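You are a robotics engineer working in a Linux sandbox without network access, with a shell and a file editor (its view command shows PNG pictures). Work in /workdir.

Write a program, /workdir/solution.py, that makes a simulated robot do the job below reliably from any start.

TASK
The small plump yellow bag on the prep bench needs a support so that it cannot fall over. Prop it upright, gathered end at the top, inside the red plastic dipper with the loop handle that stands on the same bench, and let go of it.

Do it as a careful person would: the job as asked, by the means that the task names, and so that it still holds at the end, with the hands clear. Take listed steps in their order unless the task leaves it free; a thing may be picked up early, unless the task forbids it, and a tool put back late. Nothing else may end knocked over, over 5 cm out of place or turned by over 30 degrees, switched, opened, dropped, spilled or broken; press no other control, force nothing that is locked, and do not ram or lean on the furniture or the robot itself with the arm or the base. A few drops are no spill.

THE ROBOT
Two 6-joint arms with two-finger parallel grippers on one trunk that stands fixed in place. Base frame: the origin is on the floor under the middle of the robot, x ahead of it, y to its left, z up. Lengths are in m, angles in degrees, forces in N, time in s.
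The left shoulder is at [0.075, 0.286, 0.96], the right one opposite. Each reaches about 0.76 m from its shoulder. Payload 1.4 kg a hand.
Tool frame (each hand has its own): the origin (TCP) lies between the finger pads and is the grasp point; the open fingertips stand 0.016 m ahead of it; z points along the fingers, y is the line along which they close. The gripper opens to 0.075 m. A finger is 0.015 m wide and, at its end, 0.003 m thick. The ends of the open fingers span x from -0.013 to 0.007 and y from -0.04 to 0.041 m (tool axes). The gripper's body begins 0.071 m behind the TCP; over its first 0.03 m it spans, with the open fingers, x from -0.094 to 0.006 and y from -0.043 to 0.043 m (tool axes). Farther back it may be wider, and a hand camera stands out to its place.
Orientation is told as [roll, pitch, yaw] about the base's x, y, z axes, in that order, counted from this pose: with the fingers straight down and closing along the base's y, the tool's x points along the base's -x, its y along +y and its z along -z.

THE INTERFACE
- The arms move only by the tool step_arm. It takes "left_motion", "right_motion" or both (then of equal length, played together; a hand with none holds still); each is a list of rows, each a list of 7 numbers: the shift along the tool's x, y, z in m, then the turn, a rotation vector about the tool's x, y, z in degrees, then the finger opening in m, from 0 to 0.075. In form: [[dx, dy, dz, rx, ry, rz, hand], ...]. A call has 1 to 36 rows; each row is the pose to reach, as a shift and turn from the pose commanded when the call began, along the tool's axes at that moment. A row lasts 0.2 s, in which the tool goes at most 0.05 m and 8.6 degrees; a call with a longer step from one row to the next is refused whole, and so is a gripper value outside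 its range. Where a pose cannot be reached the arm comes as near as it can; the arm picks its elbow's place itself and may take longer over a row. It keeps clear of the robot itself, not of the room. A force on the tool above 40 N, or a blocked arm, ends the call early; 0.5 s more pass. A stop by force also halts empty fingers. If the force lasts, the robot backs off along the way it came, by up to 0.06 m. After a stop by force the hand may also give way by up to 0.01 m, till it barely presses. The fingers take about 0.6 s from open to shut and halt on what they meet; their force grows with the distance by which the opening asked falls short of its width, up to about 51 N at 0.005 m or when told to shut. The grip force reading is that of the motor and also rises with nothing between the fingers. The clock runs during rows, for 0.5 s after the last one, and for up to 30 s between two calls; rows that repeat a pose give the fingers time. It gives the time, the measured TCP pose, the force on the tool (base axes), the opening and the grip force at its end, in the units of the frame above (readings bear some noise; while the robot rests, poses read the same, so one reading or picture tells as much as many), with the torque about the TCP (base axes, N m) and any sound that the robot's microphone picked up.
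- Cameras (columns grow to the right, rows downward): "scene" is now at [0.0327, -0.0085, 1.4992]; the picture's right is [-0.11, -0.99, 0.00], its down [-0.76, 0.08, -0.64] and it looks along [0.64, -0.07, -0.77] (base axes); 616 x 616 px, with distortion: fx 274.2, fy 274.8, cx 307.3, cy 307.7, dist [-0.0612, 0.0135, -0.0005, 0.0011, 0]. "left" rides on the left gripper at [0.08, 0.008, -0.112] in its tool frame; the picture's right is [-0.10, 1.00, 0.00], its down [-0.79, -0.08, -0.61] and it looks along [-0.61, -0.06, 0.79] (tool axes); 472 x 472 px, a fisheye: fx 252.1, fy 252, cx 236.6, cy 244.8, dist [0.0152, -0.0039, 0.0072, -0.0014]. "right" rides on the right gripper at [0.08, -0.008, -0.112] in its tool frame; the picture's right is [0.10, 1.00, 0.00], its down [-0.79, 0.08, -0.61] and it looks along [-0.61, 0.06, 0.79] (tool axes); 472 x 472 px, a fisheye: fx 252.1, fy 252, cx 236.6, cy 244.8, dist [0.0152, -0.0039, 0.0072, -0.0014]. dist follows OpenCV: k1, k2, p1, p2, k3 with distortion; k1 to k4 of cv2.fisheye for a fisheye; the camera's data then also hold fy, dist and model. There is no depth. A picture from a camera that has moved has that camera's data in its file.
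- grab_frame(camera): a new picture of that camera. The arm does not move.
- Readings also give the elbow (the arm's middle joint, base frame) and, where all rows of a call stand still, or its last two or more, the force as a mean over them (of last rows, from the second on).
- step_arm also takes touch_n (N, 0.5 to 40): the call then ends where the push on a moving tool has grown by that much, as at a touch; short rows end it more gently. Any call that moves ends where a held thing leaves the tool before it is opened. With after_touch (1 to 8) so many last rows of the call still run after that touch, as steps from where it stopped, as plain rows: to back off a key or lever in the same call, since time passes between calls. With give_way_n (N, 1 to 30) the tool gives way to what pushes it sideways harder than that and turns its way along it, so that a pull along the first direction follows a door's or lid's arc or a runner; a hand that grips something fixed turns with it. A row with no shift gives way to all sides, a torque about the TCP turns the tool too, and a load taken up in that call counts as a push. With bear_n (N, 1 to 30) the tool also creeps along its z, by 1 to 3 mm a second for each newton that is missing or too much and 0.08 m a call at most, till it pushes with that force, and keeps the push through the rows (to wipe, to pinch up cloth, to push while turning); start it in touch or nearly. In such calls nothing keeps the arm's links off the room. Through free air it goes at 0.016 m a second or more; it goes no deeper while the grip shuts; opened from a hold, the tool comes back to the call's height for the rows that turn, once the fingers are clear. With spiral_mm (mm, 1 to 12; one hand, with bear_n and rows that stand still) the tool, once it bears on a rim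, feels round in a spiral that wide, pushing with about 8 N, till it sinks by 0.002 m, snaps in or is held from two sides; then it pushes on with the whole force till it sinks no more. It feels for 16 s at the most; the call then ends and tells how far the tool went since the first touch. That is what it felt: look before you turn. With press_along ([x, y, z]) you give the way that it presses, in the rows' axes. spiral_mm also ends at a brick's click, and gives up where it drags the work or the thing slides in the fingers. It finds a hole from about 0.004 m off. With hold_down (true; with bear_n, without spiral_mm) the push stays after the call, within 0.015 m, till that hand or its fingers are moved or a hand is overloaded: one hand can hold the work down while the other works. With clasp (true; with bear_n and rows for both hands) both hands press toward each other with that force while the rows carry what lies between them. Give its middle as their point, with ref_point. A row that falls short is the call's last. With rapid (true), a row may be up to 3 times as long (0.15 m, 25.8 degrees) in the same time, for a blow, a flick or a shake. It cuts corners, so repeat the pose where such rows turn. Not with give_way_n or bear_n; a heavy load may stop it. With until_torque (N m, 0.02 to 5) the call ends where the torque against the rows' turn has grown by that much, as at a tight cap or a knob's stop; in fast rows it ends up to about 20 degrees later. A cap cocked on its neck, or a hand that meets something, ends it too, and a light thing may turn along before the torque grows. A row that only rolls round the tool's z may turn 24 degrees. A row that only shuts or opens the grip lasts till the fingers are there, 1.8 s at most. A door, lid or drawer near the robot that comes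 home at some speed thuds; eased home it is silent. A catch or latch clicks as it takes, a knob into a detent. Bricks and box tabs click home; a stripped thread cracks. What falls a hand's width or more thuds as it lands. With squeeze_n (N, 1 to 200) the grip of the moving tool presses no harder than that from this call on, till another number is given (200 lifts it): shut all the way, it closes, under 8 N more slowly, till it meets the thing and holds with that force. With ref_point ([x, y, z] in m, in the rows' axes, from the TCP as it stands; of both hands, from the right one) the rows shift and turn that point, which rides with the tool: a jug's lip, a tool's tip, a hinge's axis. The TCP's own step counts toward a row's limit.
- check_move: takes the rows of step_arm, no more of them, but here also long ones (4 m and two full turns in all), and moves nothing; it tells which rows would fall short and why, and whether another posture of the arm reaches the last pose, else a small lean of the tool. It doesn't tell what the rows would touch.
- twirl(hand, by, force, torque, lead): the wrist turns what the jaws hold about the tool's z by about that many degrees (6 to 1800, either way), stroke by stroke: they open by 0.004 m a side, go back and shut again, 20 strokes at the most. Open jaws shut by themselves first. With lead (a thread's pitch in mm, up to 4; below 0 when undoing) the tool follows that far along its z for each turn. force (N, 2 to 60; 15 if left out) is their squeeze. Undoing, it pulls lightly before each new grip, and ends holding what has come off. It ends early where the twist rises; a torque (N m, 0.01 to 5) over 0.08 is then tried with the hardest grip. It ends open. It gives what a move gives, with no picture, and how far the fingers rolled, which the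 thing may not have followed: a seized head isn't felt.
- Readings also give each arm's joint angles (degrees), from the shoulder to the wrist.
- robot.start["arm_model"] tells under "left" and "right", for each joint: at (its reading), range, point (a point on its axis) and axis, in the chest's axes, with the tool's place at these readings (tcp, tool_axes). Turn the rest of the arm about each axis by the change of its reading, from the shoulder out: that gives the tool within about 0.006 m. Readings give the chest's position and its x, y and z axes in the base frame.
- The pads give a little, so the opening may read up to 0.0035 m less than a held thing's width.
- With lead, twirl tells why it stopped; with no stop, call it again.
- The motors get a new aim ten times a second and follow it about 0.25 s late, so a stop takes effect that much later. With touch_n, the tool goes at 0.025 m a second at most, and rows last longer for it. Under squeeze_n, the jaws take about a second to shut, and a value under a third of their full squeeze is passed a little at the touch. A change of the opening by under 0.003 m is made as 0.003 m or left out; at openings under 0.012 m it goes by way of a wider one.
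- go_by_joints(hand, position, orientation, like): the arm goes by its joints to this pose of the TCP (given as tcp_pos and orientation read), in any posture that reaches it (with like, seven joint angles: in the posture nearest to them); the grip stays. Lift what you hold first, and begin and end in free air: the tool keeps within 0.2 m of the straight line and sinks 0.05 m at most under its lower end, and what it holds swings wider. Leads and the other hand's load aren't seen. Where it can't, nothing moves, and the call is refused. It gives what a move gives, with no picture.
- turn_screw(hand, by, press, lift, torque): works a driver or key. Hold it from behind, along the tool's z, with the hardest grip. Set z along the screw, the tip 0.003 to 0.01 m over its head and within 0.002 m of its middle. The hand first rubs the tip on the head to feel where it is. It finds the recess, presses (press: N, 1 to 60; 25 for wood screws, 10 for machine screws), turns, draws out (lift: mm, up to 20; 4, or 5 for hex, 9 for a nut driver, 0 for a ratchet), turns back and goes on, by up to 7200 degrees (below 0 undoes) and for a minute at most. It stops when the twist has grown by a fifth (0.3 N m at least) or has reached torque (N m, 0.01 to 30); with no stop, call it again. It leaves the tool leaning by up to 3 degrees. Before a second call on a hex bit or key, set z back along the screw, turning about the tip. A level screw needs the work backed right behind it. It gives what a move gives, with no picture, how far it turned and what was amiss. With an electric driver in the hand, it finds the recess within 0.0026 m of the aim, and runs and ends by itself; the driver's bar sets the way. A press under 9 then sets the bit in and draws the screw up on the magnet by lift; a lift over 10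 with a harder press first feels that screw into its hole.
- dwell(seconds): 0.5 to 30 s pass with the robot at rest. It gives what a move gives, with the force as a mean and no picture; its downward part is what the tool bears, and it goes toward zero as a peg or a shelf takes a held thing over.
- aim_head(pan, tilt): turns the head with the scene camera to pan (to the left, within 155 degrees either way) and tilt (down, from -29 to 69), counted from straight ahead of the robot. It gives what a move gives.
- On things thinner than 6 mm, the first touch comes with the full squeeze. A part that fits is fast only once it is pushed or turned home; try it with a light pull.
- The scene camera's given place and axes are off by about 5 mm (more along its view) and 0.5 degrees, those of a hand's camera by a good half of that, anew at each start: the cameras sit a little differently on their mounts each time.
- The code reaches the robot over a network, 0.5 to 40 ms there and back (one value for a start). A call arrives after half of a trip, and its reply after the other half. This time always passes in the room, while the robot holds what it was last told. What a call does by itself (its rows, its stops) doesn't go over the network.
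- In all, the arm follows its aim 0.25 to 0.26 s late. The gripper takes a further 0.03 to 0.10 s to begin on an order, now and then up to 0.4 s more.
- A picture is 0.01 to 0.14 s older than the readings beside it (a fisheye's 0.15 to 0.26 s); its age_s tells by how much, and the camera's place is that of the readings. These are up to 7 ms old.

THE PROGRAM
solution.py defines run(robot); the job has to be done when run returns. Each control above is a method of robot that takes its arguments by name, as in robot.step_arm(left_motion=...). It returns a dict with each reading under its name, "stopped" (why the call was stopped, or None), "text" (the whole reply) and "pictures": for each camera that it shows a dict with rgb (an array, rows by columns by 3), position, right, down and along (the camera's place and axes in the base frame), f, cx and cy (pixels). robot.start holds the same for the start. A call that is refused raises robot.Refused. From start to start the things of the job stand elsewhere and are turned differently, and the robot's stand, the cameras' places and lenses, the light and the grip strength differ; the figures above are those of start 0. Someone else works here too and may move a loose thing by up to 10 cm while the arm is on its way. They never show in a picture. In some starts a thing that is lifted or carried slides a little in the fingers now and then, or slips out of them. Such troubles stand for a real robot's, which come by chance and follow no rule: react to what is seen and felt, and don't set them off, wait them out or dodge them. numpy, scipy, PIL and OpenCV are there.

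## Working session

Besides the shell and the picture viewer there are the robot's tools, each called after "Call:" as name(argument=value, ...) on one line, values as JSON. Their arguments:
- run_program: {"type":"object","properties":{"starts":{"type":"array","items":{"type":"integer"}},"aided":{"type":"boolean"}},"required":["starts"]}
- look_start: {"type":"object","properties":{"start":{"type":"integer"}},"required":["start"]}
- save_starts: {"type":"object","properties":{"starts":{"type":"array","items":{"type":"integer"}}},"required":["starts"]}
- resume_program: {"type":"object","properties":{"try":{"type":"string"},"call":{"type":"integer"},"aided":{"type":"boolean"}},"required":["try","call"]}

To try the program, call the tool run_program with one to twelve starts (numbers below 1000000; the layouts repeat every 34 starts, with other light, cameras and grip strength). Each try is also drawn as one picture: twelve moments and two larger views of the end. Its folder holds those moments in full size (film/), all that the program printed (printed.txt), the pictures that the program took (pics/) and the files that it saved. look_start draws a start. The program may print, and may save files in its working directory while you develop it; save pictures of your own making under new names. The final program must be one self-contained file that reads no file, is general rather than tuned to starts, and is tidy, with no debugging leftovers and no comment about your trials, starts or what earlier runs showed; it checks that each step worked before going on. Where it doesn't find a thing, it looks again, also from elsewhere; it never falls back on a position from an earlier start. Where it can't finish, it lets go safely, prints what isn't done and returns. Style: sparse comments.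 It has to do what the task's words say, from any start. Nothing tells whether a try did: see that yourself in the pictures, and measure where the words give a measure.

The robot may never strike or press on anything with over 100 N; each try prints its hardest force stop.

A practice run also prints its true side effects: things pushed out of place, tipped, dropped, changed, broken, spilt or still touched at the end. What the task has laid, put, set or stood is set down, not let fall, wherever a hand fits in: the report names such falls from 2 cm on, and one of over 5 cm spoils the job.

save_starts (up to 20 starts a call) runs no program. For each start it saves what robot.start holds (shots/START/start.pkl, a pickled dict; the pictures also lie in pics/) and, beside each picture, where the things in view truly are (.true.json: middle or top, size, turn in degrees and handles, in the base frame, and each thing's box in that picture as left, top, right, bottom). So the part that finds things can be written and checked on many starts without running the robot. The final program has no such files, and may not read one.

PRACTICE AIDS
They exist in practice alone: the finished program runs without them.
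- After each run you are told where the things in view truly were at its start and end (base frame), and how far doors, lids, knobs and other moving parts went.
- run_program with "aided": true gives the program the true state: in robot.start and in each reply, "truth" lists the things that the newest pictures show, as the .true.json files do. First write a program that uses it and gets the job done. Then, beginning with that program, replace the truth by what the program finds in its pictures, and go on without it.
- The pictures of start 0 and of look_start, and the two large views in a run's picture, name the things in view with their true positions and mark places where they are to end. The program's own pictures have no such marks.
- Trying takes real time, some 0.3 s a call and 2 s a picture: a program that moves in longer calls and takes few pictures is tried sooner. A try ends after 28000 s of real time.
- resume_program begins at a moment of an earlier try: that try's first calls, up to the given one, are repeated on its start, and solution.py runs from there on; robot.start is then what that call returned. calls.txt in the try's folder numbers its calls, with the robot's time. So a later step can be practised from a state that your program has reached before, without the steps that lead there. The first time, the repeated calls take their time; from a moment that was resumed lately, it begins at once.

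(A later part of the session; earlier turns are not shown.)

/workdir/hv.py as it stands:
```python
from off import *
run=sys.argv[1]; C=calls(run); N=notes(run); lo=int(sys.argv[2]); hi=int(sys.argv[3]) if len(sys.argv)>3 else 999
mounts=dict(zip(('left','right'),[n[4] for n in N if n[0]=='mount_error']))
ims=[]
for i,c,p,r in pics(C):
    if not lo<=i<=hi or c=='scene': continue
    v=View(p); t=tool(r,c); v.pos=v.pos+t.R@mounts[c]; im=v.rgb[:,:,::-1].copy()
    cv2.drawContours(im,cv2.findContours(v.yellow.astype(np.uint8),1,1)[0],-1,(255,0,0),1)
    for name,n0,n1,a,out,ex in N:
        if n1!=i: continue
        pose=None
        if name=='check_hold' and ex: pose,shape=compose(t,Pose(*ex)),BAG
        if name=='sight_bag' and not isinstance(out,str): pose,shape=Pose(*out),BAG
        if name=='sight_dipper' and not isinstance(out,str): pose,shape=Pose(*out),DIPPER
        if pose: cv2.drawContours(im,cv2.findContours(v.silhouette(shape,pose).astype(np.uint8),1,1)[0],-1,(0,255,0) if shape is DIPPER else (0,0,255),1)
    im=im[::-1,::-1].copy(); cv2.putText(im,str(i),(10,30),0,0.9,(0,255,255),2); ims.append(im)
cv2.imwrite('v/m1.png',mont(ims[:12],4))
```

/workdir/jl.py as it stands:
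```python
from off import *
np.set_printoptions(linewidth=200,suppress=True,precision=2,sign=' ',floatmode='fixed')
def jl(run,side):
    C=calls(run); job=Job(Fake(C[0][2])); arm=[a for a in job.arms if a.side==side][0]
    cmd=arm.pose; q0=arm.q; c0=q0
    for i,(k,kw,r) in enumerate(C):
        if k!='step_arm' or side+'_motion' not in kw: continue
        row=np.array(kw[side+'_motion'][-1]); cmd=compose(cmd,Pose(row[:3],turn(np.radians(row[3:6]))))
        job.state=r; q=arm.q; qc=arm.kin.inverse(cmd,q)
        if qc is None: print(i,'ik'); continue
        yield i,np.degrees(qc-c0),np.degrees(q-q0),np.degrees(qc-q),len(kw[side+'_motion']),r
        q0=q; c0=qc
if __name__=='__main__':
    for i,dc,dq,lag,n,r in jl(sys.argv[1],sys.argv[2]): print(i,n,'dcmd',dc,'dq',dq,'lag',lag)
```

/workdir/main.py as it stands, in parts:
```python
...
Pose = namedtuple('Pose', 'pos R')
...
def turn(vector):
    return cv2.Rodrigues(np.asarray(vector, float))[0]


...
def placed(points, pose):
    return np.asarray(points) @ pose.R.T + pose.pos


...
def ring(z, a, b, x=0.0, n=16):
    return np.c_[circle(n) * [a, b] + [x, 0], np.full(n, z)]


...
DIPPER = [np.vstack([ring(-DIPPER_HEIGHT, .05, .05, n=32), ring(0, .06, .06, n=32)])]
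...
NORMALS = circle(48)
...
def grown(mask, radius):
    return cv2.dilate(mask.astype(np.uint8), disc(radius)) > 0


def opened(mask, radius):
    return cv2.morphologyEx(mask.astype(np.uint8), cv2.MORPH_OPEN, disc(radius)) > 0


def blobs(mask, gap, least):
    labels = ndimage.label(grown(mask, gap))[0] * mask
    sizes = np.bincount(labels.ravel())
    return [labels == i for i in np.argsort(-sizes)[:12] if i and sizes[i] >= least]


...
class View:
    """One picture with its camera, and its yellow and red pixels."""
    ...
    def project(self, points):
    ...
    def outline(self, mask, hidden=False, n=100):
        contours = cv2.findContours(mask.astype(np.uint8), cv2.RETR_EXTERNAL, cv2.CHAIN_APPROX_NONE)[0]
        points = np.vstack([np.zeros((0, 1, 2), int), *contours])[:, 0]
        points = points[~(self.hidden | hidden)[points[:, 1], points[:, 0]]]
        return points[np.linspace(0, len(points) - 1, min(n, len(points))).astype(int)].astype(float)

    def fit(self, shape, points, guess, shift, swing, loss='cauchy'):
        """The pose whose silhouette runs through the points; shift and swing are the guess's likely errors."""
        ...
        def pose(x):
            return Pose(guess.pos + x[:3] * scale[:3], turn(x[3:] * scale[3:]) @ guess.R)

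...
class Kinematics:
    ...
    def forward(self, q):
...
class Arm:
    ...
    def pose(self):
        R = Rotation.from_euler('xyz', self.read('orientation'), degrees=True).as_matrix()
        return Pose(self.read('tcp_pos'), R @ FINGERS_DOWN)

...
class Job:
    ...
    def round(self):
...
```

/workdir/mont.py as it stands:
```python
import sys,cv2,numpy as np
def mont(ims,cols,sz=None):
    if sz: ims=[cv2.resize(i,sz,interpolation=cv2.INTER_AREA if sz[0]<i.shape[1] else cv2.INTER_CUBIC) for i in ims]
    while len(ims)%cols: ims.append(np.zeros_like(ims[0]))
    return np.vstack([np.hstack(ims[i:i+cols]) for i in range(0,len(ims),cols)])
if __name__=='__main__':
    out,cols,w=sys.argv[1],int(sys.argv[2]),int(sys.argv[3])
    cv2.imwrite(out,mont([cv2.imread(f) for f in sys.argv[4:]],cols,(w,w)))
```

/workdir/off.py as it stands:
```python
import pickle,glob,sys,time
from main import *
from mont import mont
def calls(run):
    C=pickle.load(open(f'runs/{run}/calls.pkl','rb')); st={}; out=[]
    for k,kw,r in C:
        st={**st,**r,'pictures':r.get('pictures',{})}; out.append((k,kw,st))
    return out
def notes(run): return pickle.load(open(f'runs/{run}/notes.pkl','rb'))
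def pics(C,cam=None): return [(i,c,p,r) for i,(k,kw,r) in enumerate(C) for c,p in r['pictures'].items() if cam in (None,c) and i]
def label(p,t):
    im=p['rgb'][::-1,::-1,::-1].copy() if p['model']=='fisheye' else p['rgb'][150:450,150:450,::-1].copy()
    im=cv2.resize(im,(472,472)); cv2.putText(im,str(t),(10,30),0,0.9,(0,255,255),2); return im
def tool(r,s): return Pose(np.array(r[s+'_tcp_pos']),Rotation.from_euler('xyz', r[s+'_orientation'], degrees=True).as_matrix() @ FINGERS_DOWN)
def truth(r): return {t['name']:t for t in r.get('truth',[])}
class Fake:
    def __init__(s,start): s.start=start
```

```bash
cd /workdir && for s in 2 3 6; do echo == $s; python show.py 006_start$s 22 | cut -c1-170; done; python hv.py 006_start2 26
```

```text
== 2
22 t25 move r goal [ 634 -183  877] h6 l52 err [-0.3  0.3  2.6] 0.1deg F [-4.7, -1.0, -0.2] op 0.075 g 0.0 
23 sight_bag [ 632 -184  862] yaw -17 tilt 3.5 | true ([0.631, -0.185, 0.857], -25.0, 0)
25 check_hold  (array([15.,  5.,  8.]), np.float64(53.7), '[ 631 -181  863] yaw -16 tilt 3.4') | true ([0.631, -0.184, 0.858], -25.0, 1)
26 t30 move r goal [ 634 -185  904] h6 l52 err [ -7.9  -0.7 -18.2] 2.9deg F [-2.4, -0.8, -4.3] op 0.0529 g 15.2 
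27 check_hold  (array([15.,  1., 12.]), np.float64(53.7), '[ 626 -185  867] yaw -14 tilt 9.4') | true ([0.622, -0.187, 0.86], -18.0, 7)
27 take 0.8795
28 t33 move r goal [ 612 -189  994] h7 l49 err [-3.6  1.3 -4.6] 0.7deg F [2.3, 0.1, -3.2] op 0.0529 g 14.7 
29 check_hold  (array([15.,  1., 11.]), np.float64(53.7), '[ 607 -187  971] yaw -14 tilt 10.8') | true ([0.605, -0.19, 0.963], -18.0, 7)
30 t37 move r goal [496  81 994] h41 l48 err [ 2.3 -2.5 -0.2] 1.9deg F [-10.4, -9.3, -6.6] op 0.0529 g 15.0 
31 sight_dipper [518 103 904] yaw -75 tilt 1.9 | true None
31 check_hold  (array([15.,  1., 10.]), np.float64(53.9), '[497  77 976] yaw 20 tilt 12.5') | true ([0.497, 0.068, 0.967], 16.0, 9)
32 t39 move r goal [522 102 989] h48 l56 err [ 1.4 -1.6 -1.4] 0.5deg F [-2.0, -1.3, -0.9] op 0.0529 g 15.0 
33 sight_dipper [520 102 904] yaw -75 tilt 1.3 | true None
33 check_hold  (array([14.,  2.,  8.]), np.float64(54.2), '[520 102 973] yaw 21 tilt 1.7') | true ([0.52, 0.096, 0.959], 15.0, 8)
34 sight_dipper [520 102 904] yaw -75 tilt 1.4 | true None
35 t41 move r goal [526 102 933] h48 l55 err [2.4 1.7 2.6] 0.1deg F [-0.1, 1.7, -0.7] op 0.0529 g 14.8 
36 sight_dipper [517 101 902] yaw -75 tilt 0.4 | true None
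37 t42 move r goal [524 101 932] h49 l54 err [0.4 0.4 0.1] 0.3deg F [3.3, 2.8, -0.7] op 0.0529 g 15.0 
38 sight_dipper [517 101 904] yaw -75 tilt 0.5 | true None
39 sight_dipper [517 100 904] yaw -75 tilt 0.3 | true None
40 t44 move r goal [524 101 895] h49 l54 err [-0.5  0.8 -0.9] 0.3deg F [0.2, 1.2, 0.0] op 0.0529 g 15.2 
41 sight_dipper EXC the dipper does not look as expected | true None
43 t48 move r goal [504  80 945] h49 l55 err [ 3.2  1.2 10.3] 1.7deg F [4.0, 2.9, 0.2] op 0.0709 g 0.0 
44 let_go None
45 t50 move r goal [ 469   37 1000] h49 l57 err [ 0.8 -1.   0.6] 0.4deg F [3.4, 3.6, 0.2] op 0.0749 g 0.1 
46 t55 move r goal [ 330 -430 1040] h0 l10 err [-0.4  0.5  0.5] 0.3deg F [-5.3, 3.1, -4.3] op 0.0749 g 0.1 
== 3
22 sight_bag [516 -63 855] yaw 154 tilt 5.7 | true ([0.516, -0.061, 0.857], 155.0, 0)
23 t32 move l goal [502 -53 884] h-36 l50 err [-1.5  1.8 -1.8] 0.5deg F [-4.4, 2.5, 0.0] op 0.075 g 0.0 
24 sight_bag [516 -62 855] yaw 156 tilt 7.2 | true ([0.516, -0.061, 0.857], 155.0, 0)
25 sight_bag [516 -63 854] yaw 157 tilt 7.3 | true ([0.516, -0.061, 0.857], 155.0, 0)
26 t33 move l goal [515 -61 870] h-36 l50 err [ 0.8 -1.5  2. ] 0.6deg F [-4.5, 3.1, 0.4] op 0.075 g 0.1 
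27 sight_bag [516 -62 855] yaw 156 tilt 7.7 | true ([0.516, -0.061, 0.857], 155.0, 0)
29 check_hold  (array([14.,  0., 10.]), np.float64(42.8), '[515 -62 855] yaw 157 tilt 8.0') | true ([0.515, -0.063, 0.858], 155.0, 0)
30 t39 move l goal [516 -63 898] h-35 l51 err [ -6.6   6.  -21.9] 3.8deg F [0.0, -0.3, -4.3] op 0.0528 g 15.4 
31 check_hold  (array([13., -1., 12.]), np.float64(45.4), '[508 -58 858] yaw 157 tilt 1.9') | true ([0.507, -0.056, 0.859], 155.0, 4)
31 take 0.8725
32 t42 move l goal [498 -47 988] h-35 l47 err [-3.7  2.1  0.9] 0.2deg F [3.9, -3.1, -1.9] op 0.0528 g 15.6 
33 check_hold  (array([12., -1., 10.]), np.float64(47.7), '[492 -46 973] yaw 157 tilt 1.2') | true ([0.493, -0.044, 0.972], 155.0, 4)
34 t45 move l goal [584 107 988] h-20 l47 err [-0.5  2.3  1.5] 1.0deg F [-6.8, 1.7, -4.4] op 0.0511 g 15.2 
35 sight_dipper EXC the dipper does not look as expected | true None
37 t49 move l goal [ 560  118 1044] h-21 l49 err [ 1.3 -3.2  9.9] 1.5deg F [0.6, 0.2, -2.1] op 0.0692 g 0.0 
38 let_go None
39 t54 move l goal [ 330  430 1040] h0 l10 err [ 0.3 -0.9 -2.8] 0.8deg F [-2.6, -1.7, -2.7] op 0.075 g 0.1 
== 6
22 t22 move r goal [ 622 -233  873] h42 l64 err [-0.9 -1.  -0.4] 0.2deg F [-4.1, 0.1, 1.9] op 0.0749 g 0.1 
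23 sight_bag [ 627 -229  848] yaw -127 tilt 12.6 | true ([0.626, -0.229, 0.857], -127.0, 0)
25 check_hold  (array([21.,  0., 12.]), np.float64(55.2), '[ 626 -233  851] yaw -122 tilt 9.4') | true ([0.627, -0.231, 0.858], -127.0, 2)
26 t28 move r goal [ 625 -234  900] h41 l64 err [-11.   -0.3 -21.9] 4.1deg F [-0.8, -0.5, -4.5] op 0.0523 g 14.8 
27 check_hold  (array([21.,  0., 12.]), np.float64(55.6), '[ 613 -233  854] yaw -123 tilt 7.7') | true ([0.615, -0.231, 0.859], -128.0, 6)
27 take 0.875
28 t31 move r goal [ 599 -236  990] h43 l61 err [-4.6 -0.5  0.1] 0.4deg F [-1.2, 1.5, -4.4] op 0.0523 g 14.4 
29 check_hold  (array([20.,  0., 11.]), np.float64(58.3), '[ 594 -235  967] yaw -122 tilt 6.8') | true ([0.595, -0.231, 0.972], -127.0, 6)
30 t35 move r goal [545 113 990] h40 l61 err [-2.4 -4.1 -4.4] 2.3deg F [-5.7, -5.6, -3.9] op 0.0523 g 15.2 
31 sight_dipper [558 128 892] yaw -70 tilt 2.1 | true ([0.557, 0.127, 0.804], -71.0, None)
31 check_hold  (array([20.,  0., 11.]), np.float64(55.8), '[542 110 963] yaw -123 tilt 5.6') | true ([0.542, 0.113, 0.966], -129.0, 4)
32 t39 move r goal [566 132 982] h38 l54 err [ 0.1 -0.6  1.5] 0.4deg F [-4.4, -3.8, -1.5] op 0.0523 g 15.1 
33 sight_dipper EXC the dipper does not look as expected | true None
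35 t44 move r goal [ 543  113 1042] h38 l56 err [ 3.4  2.2 -1.2] 0.6deg F [4.8, 6.2, 2.0] op 0.0701 g 0.0 
36 let_go None
37 t52 move r goal [ 330 -430 1040] h0 l10 err [-1.6 -1.2 -2.1] 0.8deg F [-1.7, 1.5, -2.0] op 0.0749 g 0.0 
```

View /workdir/v/m1.png

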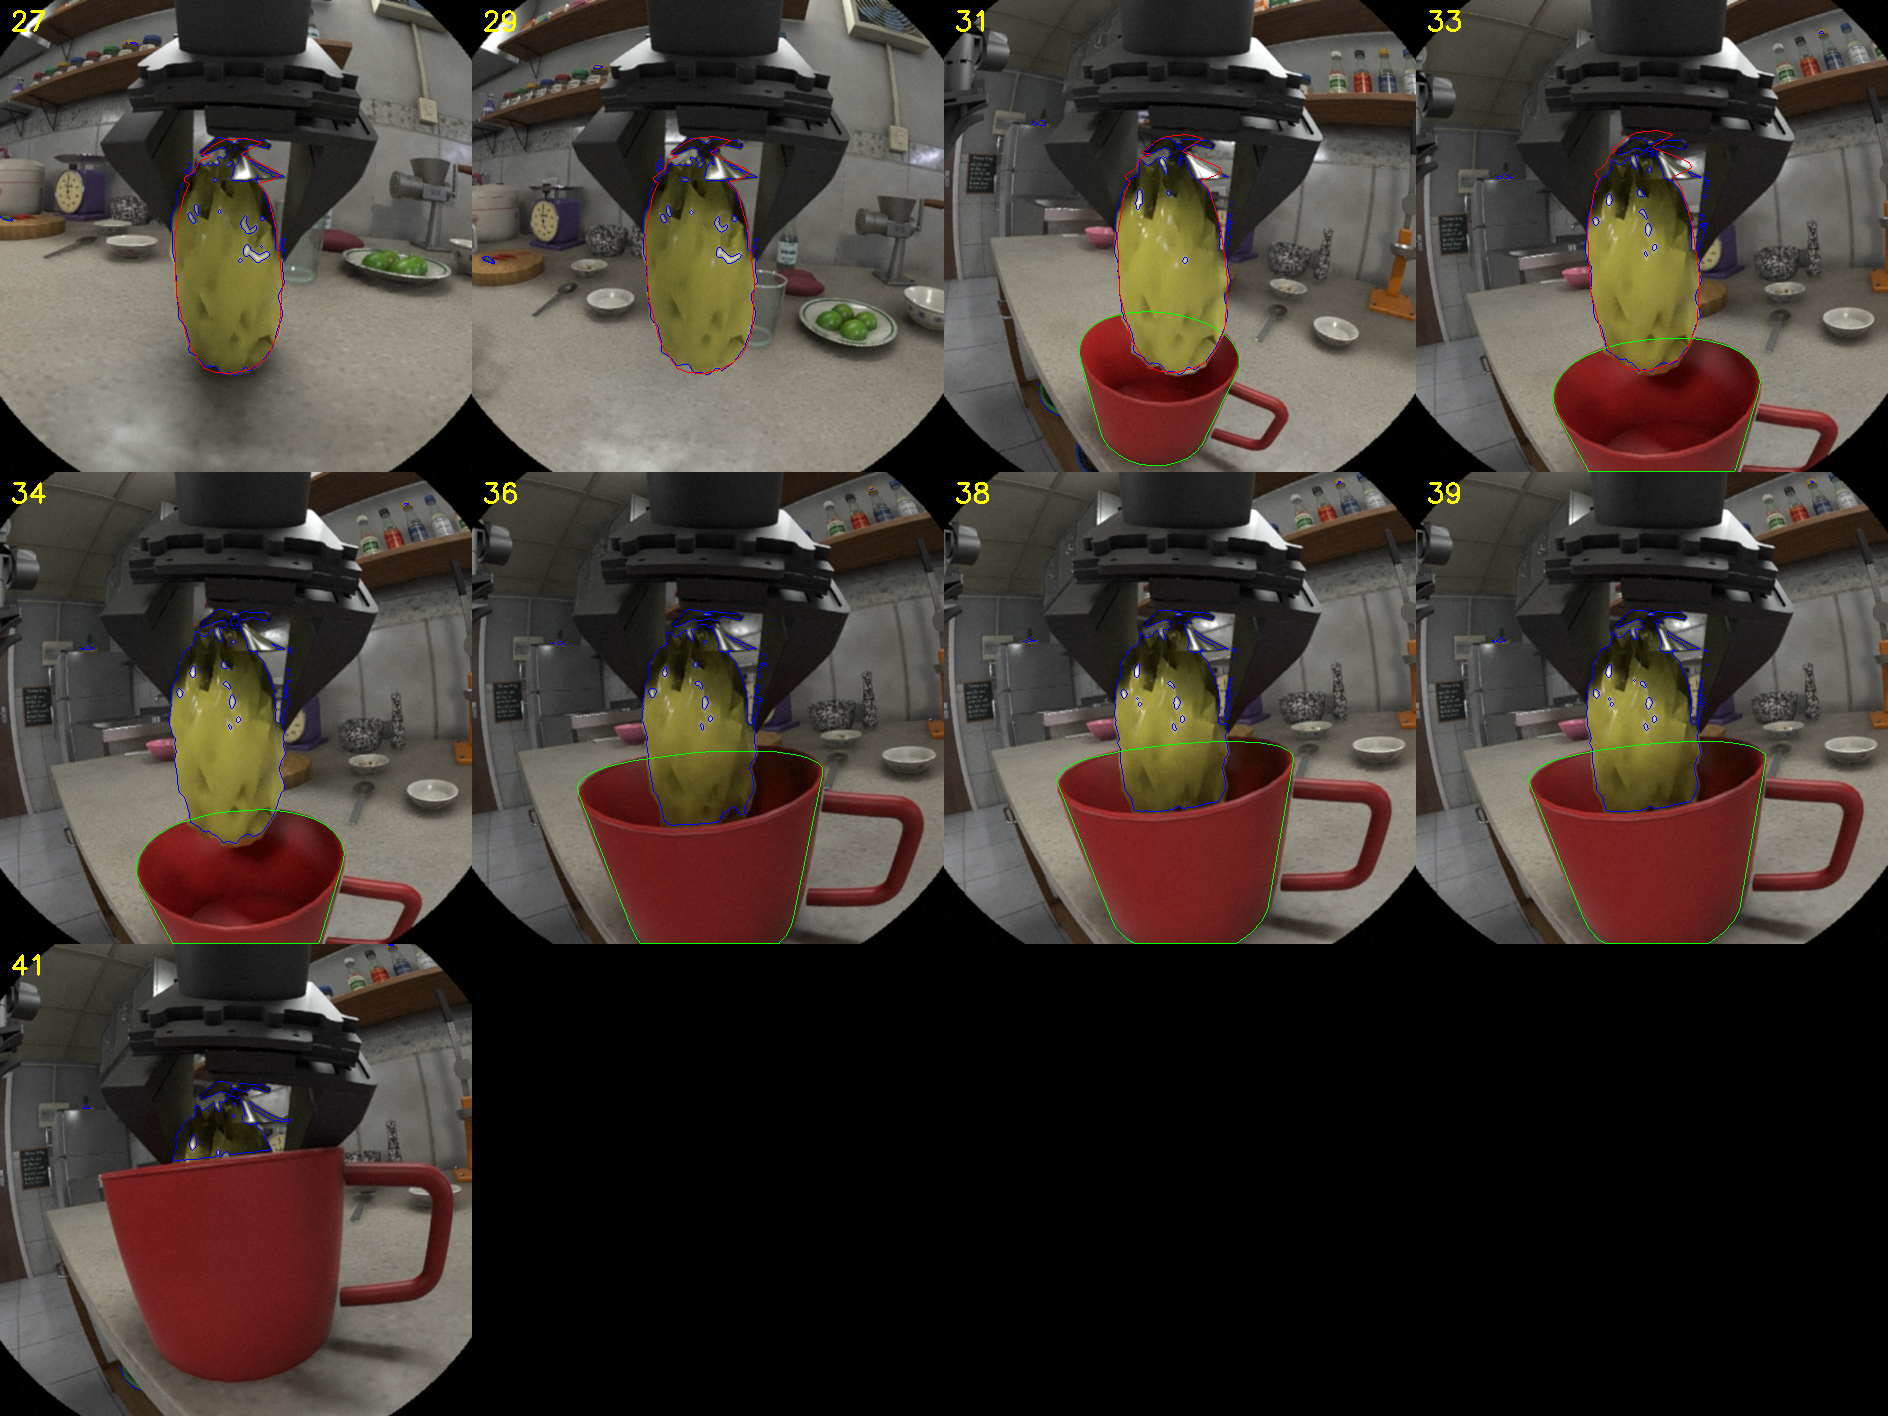

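```bash
cd /workdir && cat > learn4.py <<'E'
from off import *
import main
from scipy.sparse import lil_matrix
D=[]
for run in sorted(glob.glob('runs/00[56]*/notes.pkl')):
    run=run.split('/')[1]; C=calls(run); N=notes(run)
    mounts=dict(zip(('left','right'),[n[4] for n in N if n[0]=='mount_error'])); last=-9
    for name,n0,n1,a,out,ex in N:
        if name!='sight_dipper' or n1==last+1: continue
        last=n1; r=C[n1][2]; (c,p),=r['pictures'].items(); v=View(p); t=tool(r,c); v.pos=v.pos+t.R@mounts[c]
        v.hidden[int(v.c[1] + 0.27 * v.f[1]):] = True; v.hidden |= grown(v.rgb.max(2) < 6, 4)
        g=Pose(*(a[1] if isinstance(out,str) else out))
        red=blobs(v.red,1,150)[0]; rad=int(v.f[0]*0.009/max(0.06,np.linalg.norm(g.pos-v.pos)-0.05))
        keep=grown(opened(red|v.yellow,rad),2)
        pts=v.outline(red,grown(v.yellow,6)|~keep,150)
        f=v.fit(DIPPER,pts,v.fit(DIPPER,pts,g,0.03,[3,3,.1],'soft_l1').pose,0.02,[3,3,.1])
        D.append((v,pts,f.pose)); print(run,n1,rad,round(f.share,2),end='; ')
Z=np.array([0,-.004,-.025,-.045,-.065,-.083,-.09])
def shape(r): return np.vstack([ring(z,a,a,n=48) for z,a in zip(Z,r)])
def res(x):
    S=shape(x[:7]); out=[]
    for i,(v,pts,g) in enumerate(D):
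        y=x[7+5*i:12+5*i]; p=Pose(g.pos+y[:3],turn([y[3],y[4],0])@g.R)
        out.append(((pts@NORMALS.T-(v.project(placed(S,p))@NORMALS.T).max(0)).max(1)+.5)/1.0)
    return np.concatenate(out)
x0=np.r_[.06,.06,.058,.056,.054,.051,.049,np.zeros(5*len(D))]
J=lil_matrix((sum(len(d[1]) for d in D),len(x0))); k=0
for i,d in enumerate(D): J[k:k+len(d[1]),:7]=1; J[k:k+len(d[1]),7+5*i:12+5*i]=1; k+=len(d[1])
r=least_squares(res,x0,loss='cauchy',jac_sparsity=J,x_scale='jac',max_nfev=60)
print(); print(np.c_[Z,r.x[:7]].round(4),np.median(np.abs(r.fun)),np.mean(np.abs(r.fun)<2))
E
python learn4.py
cat > learn5.py <<'E'
from jl import *
rows=[]
for run in sorted(glob.glob('runs/006*/notes.pkl')):
    run=run.split('/')[1]; C=calls(run); job=Job(Fake(C[0][2]))
    for arm in job.arms:
        for i,dc,dq,lag,n,r in jl(run,arm.side):
            job.state=r; pose,ax,pt=arm.kin.forward(arm.q); Jz=np.cross(ax,pose.pos-pt)[:,2]
            held=r[arm.side+'_opening']<0.06 and pose.pos[2]>0.925
            if held or r[arm.side+'_opening']>0.074: rows.append((run,arm.side,dq,lag,Jz,held))
keys=sorted({r[:2] for r in rows})
for j in range(6):
    R=[r for r in rows if abs(r[2][j])>0.5]
    A=np.array([[np.sign(r[2][j]),np.sign(r[2][j])*abs(r[4][j]),r[4][j]*r[5]]+[r[:2]==k for k in keys] for r in R],float); b=np.array([r[3][j] for r in R])
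    x=np.linalg.lstsq(A,b,rcond=1e-4)[0]; print(j,len(R),x[:3].round(2),'off',x[3:].round(2),'rms',np.std(b-A@x).round(2), 'Jz',np.abs(A[:,1]).mean().round(2))
for j in (1,2,3):
  for k in keys:
    R=[r for r in rows if abs(r[2][j])>0.5 and r[:2]==k]
    if len(R)<8: continue
    A=np.array([[np.sign(r[2][j]),r[4][j]*r[5],1] for r in R],float); b=np.array([r[3][j] for r in R])
    x=np.linalg.lstsq(A,b,rcond=1e-4)[0]; print(j,k,x.round(2),np.std(b-A@x).round(2))
E
python learn5.py
```

```text
005_start0 42 15 0.97; 005_start0 44 19 0.99; 005_start0 47 24 0.9; 005_start0 49 22 0.77; 005_start12 37 15 1.0; 005_start12 39 17 1.0; 005_start12 42 24 0.91; 005_start12 44 23 0.93; 005_start12 46 22 0.91; 005_start12 48 23 0.95; 005_start12 50 24 0.76; 006_start1 70 16 0.95; 006_start1 72 19 0.91; 006_start1 74 20 0.94; 006_start1 76 20 0.9; 006_start1 78 20 0.92; 006_start1 80 26 0.75; 006_start1 82 27 0.95; 006_start1 84 26 0.98; 006_start1 86 24 0.98; 006_start1 88 28 0.91; 006_start1 90 28 0.95; 006_start1 92 27 0.96; 006_start2 31 15 0.98; 006_start2 33 21 0.95; 006_start2 36 28 0.91; 006_start2 38 27 0.91; 006_start2 41 27 0.98; 006_start3 35 15 0.97; 006_start4 33 16 0.99; 006_start4 35 21 1.0; 006_start4 38 28 0.95; 006_start4 40 27 0.95; 006_start4 42 26 0.97; 006_start4 44 25 0.93; 006_start4 46 30 0.87; 006_start4 48 29 1.0; 006_start5 41 17 1.0; 006_start6 31 17 0.99; 006_start6 33 20 0.99; 
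[[ 0.      0.0601]
 [-0.004   0.0594]
 [-0.025   0.0561]
 [-0.045   0.0532]
 [-0.065   0.052 ]
 [-0.083   0.0505]
 [-0.09    0.0499]] 0.48201575438024236 0.9103333333333333
32 ik
34 ik
0 78 [ 0.15 -0.00 -0.00] off [-0.02  0.02  0.29 -0.06  0.13  0.12 -0.18 -0.03  0.04 -0.10  0.18 -0.02] rms 0.12 Jz 0.0
1 101 [-1.00  3.14  1.85] off [ 0.04  0.05  0.49  0.27  0.15  0.20  0.35  0.25  0.05  0.20  0.01  0.05] rms 0.3 Jz 0.46
2 104 [-0.15  1.17  1.37] off [-0.12 -0.36 -0.52 -0.17 -0.44 -0.20 -0.52 -0.25 -0.00 -0.13 -0.10 -0.22] rms 0.37 Jz 0.36
3 100 [ 0.24  1.11  9.72] off [-0.04  0.07  0.48 -0.08 -0.08 -0.10  0.00 -0.01 -0.06 -0.17  0.21  0.07] rms 0.32 Jz 0.12
4 84 [ 0.28  1.98  6.99] off [-0.05  0.08 -0.18 -0.00  0.10 -0.03 -0.53  0.03 -0.04 -0.04 -0.05  0.08] rms 0.2 Jz 0.02
5 79 [  0.26   2.18  40.30] off [-0.01  0.02  0.51 -0.04 -0.10  0.10 -0.25 -0.03  0.02 -0.06  0.20 -0.05] rms 0.16 Jz 0.0
1 ('006_start1', 'left') [ 0.62  2.16  0.16] 0.36
1 ('006_start1', 'right') [ 0.34  0.00  0.21] 0.33
1 ('006_start2', 'right') [ 0.34  1.80  0.40] 0.47
1 ('006_start3', 'left') [ 0.37  2.39  0.47] 0.31
1 ('006_start4', 'right') [ 0.39  1.19  0.33] 0.44
1 ('006_start5', 'left') [ 0.57  1.58  0.06] 0.53
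1 ('006_start6', 'right') [ 0.36  1.66  0.27] 0.29
2 ('006_start1', 'left') [ 0.29  1.54 -0.06] 0.32
2 ('006_start1', 'right') [ 0.11  0.00 -0.36] 0.34
2 ('006_start2', 'right') [ 0.47  1.43 -0.08] 0.29
2 ('006_start3', 'left') [ 0.43  0.91 -0.44] 0.26
2 ('006_start4', 'right') [ 0.32  1.84 -0.14] 0.33
2 ('006_start5', 'left') [ 0.09 -0.18 -0.08] 0.48
2 ('006_start6', 'right') [ 0.19  2.33 -0.20] 0.35
3 ('006_start1', 'left') [ 0.42  9.65 -0.03] 0.32
3 ('006_start1', 'right') [ 0.34  0.00  0.02] 0.27
3 ('006_start2', 'right') [ 0.42 10.84 -0.05] 0.28
3 ('006_start4', 'right') [ 0.46  8.83 -0.09] 0.33
3 ('006_start5', 'left') [ 0.19 10.74 -0.16] 0.34
3 ('006_start6', 'right') [ 0.28  7.28 -0.05] 0.21
```

```bash
cd /workdir && python show.py 006_start1 24 | cut -c1-170 | grep -v sight_bag; python show.py 006_start4 38 | cut -c1-170
```

```text
25 check_hold  (array([14.,  3., 10.]), np.float64(51.9), '[ 613 -185  856] yaw -123 tilt 6.7') | true ([0.611, -0.191, 0.858], -139.0, 0)
26 t30 move r goal [ 613 -189  898] h13 l58 err [ -9.8  -2.1 -20.9] 3.8deg F [-1.3, -0.6, -4.3] op 0.0544 g 15.4 
27 check_hold  (array([15.,  3., 10.]), np.float64(50.4), '[ 602 -187  859] yaw -124 tilt 4.5') | true ([0.599, -0.193, 0.86], -139.0, 3)
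27 take 0.8726
28 t34 move r goal [548 -26 903] h-20 l55 err [1.9 0.6 7.8] 1.4deg F [-4.0, -3.7, -2.6] op 0.0533 g 13.8 
29 check_hold  (array([15.,  4., 10.]), np.float64(51.1), '[551 -21 893] yaw -155 tilt 5.5') | true ([0.548, -0.028, 0.895], -173.0, 1)
30 t36 move r goal [550 -26 885] h-19 l56 err [1.4 0.5 0.5] 0.4deg F [0.4, 0.6, -0.6] op 0.0533 g 14.5 
31 t37 move r goal [551 -25 881] h-19 l56 err [-0.2  0.3 -0.8] 0.1deg F [0.3, -0.1, 0.9] op 0.0533 g 13.8 
32 t38 move r goal [551 -25 876] h-19 l56 err [ 0.4 -1.1  0.2] 0.2deg F [0.5, 1.0, -0.6] op 0.0533 g 14.0 
33 t39 move r goal [551 -25 872] h-19 l56 err [0.2 0.4 1.1] 0.2deg F [-4.9, -4.0, -1.9] op 0.0533 g 14.0 
34 t40 move r goal [551 -25 870] h-19 l56 err [ 1.8 -0.4  3.5] 0.2deg F [-2.8, -1.4, 1.9] op 0.0533 g 13.8 
35 t42 move r goal [551 -25 869] h-19 l56 err [2.3 1.4 3.9] 0.6deg F [0.0, 0.0, 1.6] op 0.0533 g 13.8 
35 touch_down True
37 t45 move r goal [522 -13 920] h-19 l56 err [ 2.4 -0.2  0.1] 1.1deg F [3.8, 2.9, -0.7] op 0.0714 g 0.1 
38 let_go None
39 t48 move r goal [ 469    7 1000] h-19 l57 err [-1.8 -1.2 -1.5] 0.4deg F [0.4, 0.6, -1.6] op 0.0751 g 0.0 
40 t52 move r goal [ 330 -430 1040] h0 l10 err [-2.8 -1.  -2.3] 0.7deg F [-1.7, 0.8, -1.4] op 0.0751 g 0.0 
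41 find_dipper [601 171 897] yaw -85 tilt 0.0 | true ([0.587, 0.162, 0.804], -87.0, None)
41 find_bag [574 -18 851] yaw 173 tilt 1.2 | true ([0.551, -0.025, 0.857], -173.0, 0)
42 t57 move r goal [486 -67 951] h29 l52 err [-0.5  0.   0. ] 0.3deg F [-3.6, -2.9, -0.7] op 0.0751 g 0.0 
44 t59 move r goal [ 498 -104  963] h59 l52 err [1.8 0.6 0.1] 0.3deg F [-3.3, 0.0, -1.8] op 0.0751 g 0.1 
46 t61 move r goal [ 471 -150 1005] h59 l52 err [0.3 0.8 0.5] 0.4deg F [3.5, 0.5, -0.5] op 0.0751 g 0.0 
47 t65 move r goal [ 330 -430 1040] h0 l10 err [-1.9 -0.9 -0.2] 0.4deg F [-2.4, 2.5, -2.6] op 0.0751 g 0.0 
48 t70 move l goal [496 -16 975] h-2 l45 err [-0.3 -2.2  3.9] 0.6deg F [-4.4, 5.1, -1.2] op 0.0751 g 0.0 
50 t72 move l goal [494 -20 919] h-2 l48 err [0.5 1.3 1.3] 0.3deg F [1.1, 1.2, 1.0] op 0.0751 g 0.1 
53 t74 move l goal [516 -24 897] h-1 l49 err [-0.6 -0.2 -2.4] 0.6deg F [-3.1, 3.4, -0.3] op 0.0751 g 0.0 
55 t75 move l goal [520 -24 897] h-0 l48 err [-0.1  0.5 -0.6] 0.6deg F [-4.7, 3.9, -1.3] op 0.0751 g 0.1 
58 t77 move l goal [538 -24 879] h-1 l50 err [0.1 0.7 0.5] 0.4deg F [-5.5, 3.8, 0.5] op 0.0751 g 0.1 
61 t78 move l goal [552 -24 867] h-1 l50 err [-0.6  0.4 -0.2] 0.2deg F [-4.9, 4.4, -0.6] op 0.0751 g 0.1 
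64 check_hold  (array([11., -1., 13.]), np.float64(48.6), '[556 -25 851] yaw -173 tilt 4.1') | true ([0.551, -0.025, 0.858], -174.0, 1)
65 t84 move l goal [553 -24 894] h-1 l50 err [ -7.3   5.6 -21. ] 3.5deg F [0.5, 0.3, -3.8] op 0.0533 g 16.7 
66 check_hold  (array([11., -1., 13.]), np.float64(48.8), '[548 -19 855] yaw -173 tilt 6.1') | true ([0.543, -0.02, 0.86], -174.0, 4)
66 take 0.8686
67 t86 move l goal [533 -10 984] h1 l47 err [-1.1  0.9 -1.1] 0.4deg F [0.2, -0.5, -4.4] op 0.0533 g 16.6 
68 check_hold  (array([11., -1., 12.]), np.float64(48.9), '[534 -10 966] yaw -173 tilt 5.8') | true ([0.531, -0.01, 0.97], -173.0, 4)
69 t90 move l goal [582 175 984] h-13 l47 err [-3.9 -0.6 -2.6] 1.1deg F [5.2, -2.8, 0.0] op 0.0514 g 17.4 
70 sight_dipper [587 165 890] yaw -85 tilt 3.7 | true None
70 check_hold  (array([16., -1., 11.]), np.float64(50.2), '[575 176 962] yaw 174 tilt 7.2') | true ([0.572, 0.175, 0.967], 174.0, 5)
71 t92 move l goal [592 160 977] h-17 l50 err [-1.7 -0.3  2.5] 0.2deg F [-3.9, 1.6, -2.7] op 0.0514 g 16.7 
72 sight_dipper [589 163 890] yaw -85 tilt 4.1 | true None
72 check_hold  (array([15., -1., 10.]), np.float64(50.9), '[588 159 961] yaw 174 tilt 3.7') | true ([0.585, 0.161, 0.966], 173.0, 2)
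73 t93 move l goal [597 158 976] h-17 l48 err [1.3 1.5 1.9] 0.5deg F [-5.8, 0.7, -4.6] op 0.0514 g 17.3 
74 sight_dipper [590 167 889] yaw -85 tilt 1.0 | true None
74 check_hold  (array([15., -1., 10.]), np.float64(51.6), '[596 159 959] yaw 175 tilt 4.4') | true ([0.593, 0.159, 0.964], 173.0, 3)
75 t95 move l goal [597 166 975] h-19 l51 err [-1.7 -0.6 -8.7] 1.0deg F [5.7, -0.9, -1.2] op 0.0514 g 16.8 
76 sight_dipper [590 167 889] yaw -85 tilt 1.1 | true None
76 check_hold  (array([15., -1., 10.]), np.float64(52.2), '[593 164 948] yaw 174 tilt 2.4') | true ([0.589, 0.164, 0.952], 173.0, 3)
77 t96 move l goal [596 166 975] h-19 l52 err [1.1 0.4 4.4] 0.6deg F [5.5, -1.8, -0.9] op 0.0514 g 17.0 
78 sight_dipper [590 167 890] yaw -85 tilt 2.6 | true None
79 t98 move l goal [597 168 922] h-19 l50 err [ 1.  -1.8  4.9] 0.7deg F [-0.6, 0.1, -0.1] op 0.0514 g 16.9 
80 sight_dipper [587 164 889] yaw -85 tilt 2.9 | true None
81 t99 move l goal [592 163 921] h-18 l52 err [-0.1  2.  -8.1] 1.0deg F [6.6, -0.3, -2.7] op 0.0514 g 17.1 
82 sight_dipper [582 160 889] yaw -85 tilt 5.2 | true None
83 t101 move l goal [585 160 921] h-17 l56 err [ 0.1 -0.1  1.4] 0.4deg F [4.0, -0.8, -2.8] op 0.0514 g 17.2 
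84 sight_dipper [578 160 888] yaw -85 tilt 8.0 | true None
85 t102 move l goal [580 160 921] h-17 l58 err [ 0.2 -0.5 -0.2] 0.2deg F [4.6, -1.2, -2.9] op 0.0514 g 16.9 
86 sight_dipper [584 161 889] yaw -85 tilt 4.0 | true None
87 t104 move l goal [590 163 883] h-17 l54 err [ 1.1 -0.4  4.4] 0.8deg F [-5.5, 0.5, -2.2] op 0.0514 g 16.8 
88 sight_dipper [582 162 890] yaw -85 tilt 4.9 | true None
89 t106 move l goal [588 163 885] h-17 l55 err [ 1.2 -0.2 -0.3] 0.5deg F [4.0, -0.5, -1.6] op 0.0514 g 17.1 
90 sight_dipper [580 160 892] yaw -85 tilt 5.8 | true None
91 t107 move l goal [586 161 886] h-17 l56 err [ 0.1 -0.2 -3.5] 0.8deg F [5.6, -0.7, -2.2] op 0.0514 g 16.8 
92 sight_dipper [580 159 892] yaw -85 tilt 5.6 | true None
93 t108 move l goal [586 161 879] h-17 l55 err [-0.7  0.1  2. ] 0.2deg F [-1.8, 0.0, -0.6] op 0.0514 g 16.7 
94 t109 move l goal [586 161 877] h-17 l55 err [ 2.  -0.1  4.1] 0.7deg F [-2.5, 0.4, -0.5] op 0.0514 g 16.5 
94 touch_down True
96 t113 move l goal [561 170 934] h-17 l58 err [ 2.3 -1.4  7.1] 0.9deg F [3.7, -1.2, -0.6] op 0.0696 g 0.1 
97 let_go None
98 t116 move l goal [ 507  186 1000] h-17 l59 err [-1.  -0.2  0.5] 0.5deg F [4.7, -1.6, 0.2] op 0.0751 g 0.0 
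99 t119 move l goal [ 330  430 1040] h0 l10 err [1.2 0.9 0.2] 0.3deg F [-2.5, -1.8, -2.4] op 0.0751 g 0.0 
38 sight_dipper [551  98 905] yaw -5 tilt 3.5 | true None
39 t44 move r goal [557 104 934] h38 l55 err [ 0.6 -0.6 -5.8] 0.3deg F [4.2, 2.9, -1.2] op 0.0515 g 15.8 
40 sight_dipper [551  96 907] yaw -5 tilt 3.8 | true None
41 t45 move r goal [557 102 936] h38 l55 err [ 0.3  0.2 -4.9] 0.6deg F [6.8, 5.9, -2.4] op 0.0515 g 15.7 
42 sight_dipper [551  97 907] yaw -5 tilt 2.9 | true None
43 t46 move r goal [558 103 936] h38 l55 err [-0.1 -0.6  2.1] 0.1deg F [-3.9, -4.1, -3.7] op 0.0515 g 15.6 
44 sight_dipper [551  98 906] yaw -5 tilt 3.2 | true None
45 t48 move r goal [558 106 897] h38 l55 err [0.4 1.8 7.2] 0.6deg F [0.0, -0.5, -0.4] op 0.0515 g 15.6 
46 sight_dipper [547  96 905] yaw -5 tilt 3.9 | true None
47 t50 move r goal [555 104 896] h38 l56 err [ 2.1  1.5 -2.2] 0.5deg F [4.9, 3.9, -1.8] op 0.0515 g 15.5 
48 sight_dipper [548  96 905] yaw -5 tilt 3.2 | true None
49 t51 move r goal [557 106 890] h37 l56 err [0.5 0.8 2.6] 0.3deg F [0.2, 0.3, -1.1] op 0.0515 g 15.3 
50 t52 move r goal [557 106 888] h37 l56 err [ 1.7 -0.1  3.9] 0.5deg F [-1.0, -1.5, 0.1] op 0.0515 g 15.3 
50 touch_down True
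52 t56 move r goal [533  86 940] h37 l57 err [1.4 2.2 5.9] 1.1deg F [5.5, 4.1, -0.9] op 0.0697 g 0.0 
53 let_go None
54 t59 move r goal [ 486   51 1000] h37 l58 err [0.7 0.6 3.9] 0.7deg F [4.0, 2.6, 0.4] op 0.0746 g 0.1 
55 t64 move r goal [ 330 -430 1040] h0 l10 err [ 0.7  0.  -2.3] 0.4deg F [-3.7, 3.5, -4.0] op 0.0746 g 0.0 
```

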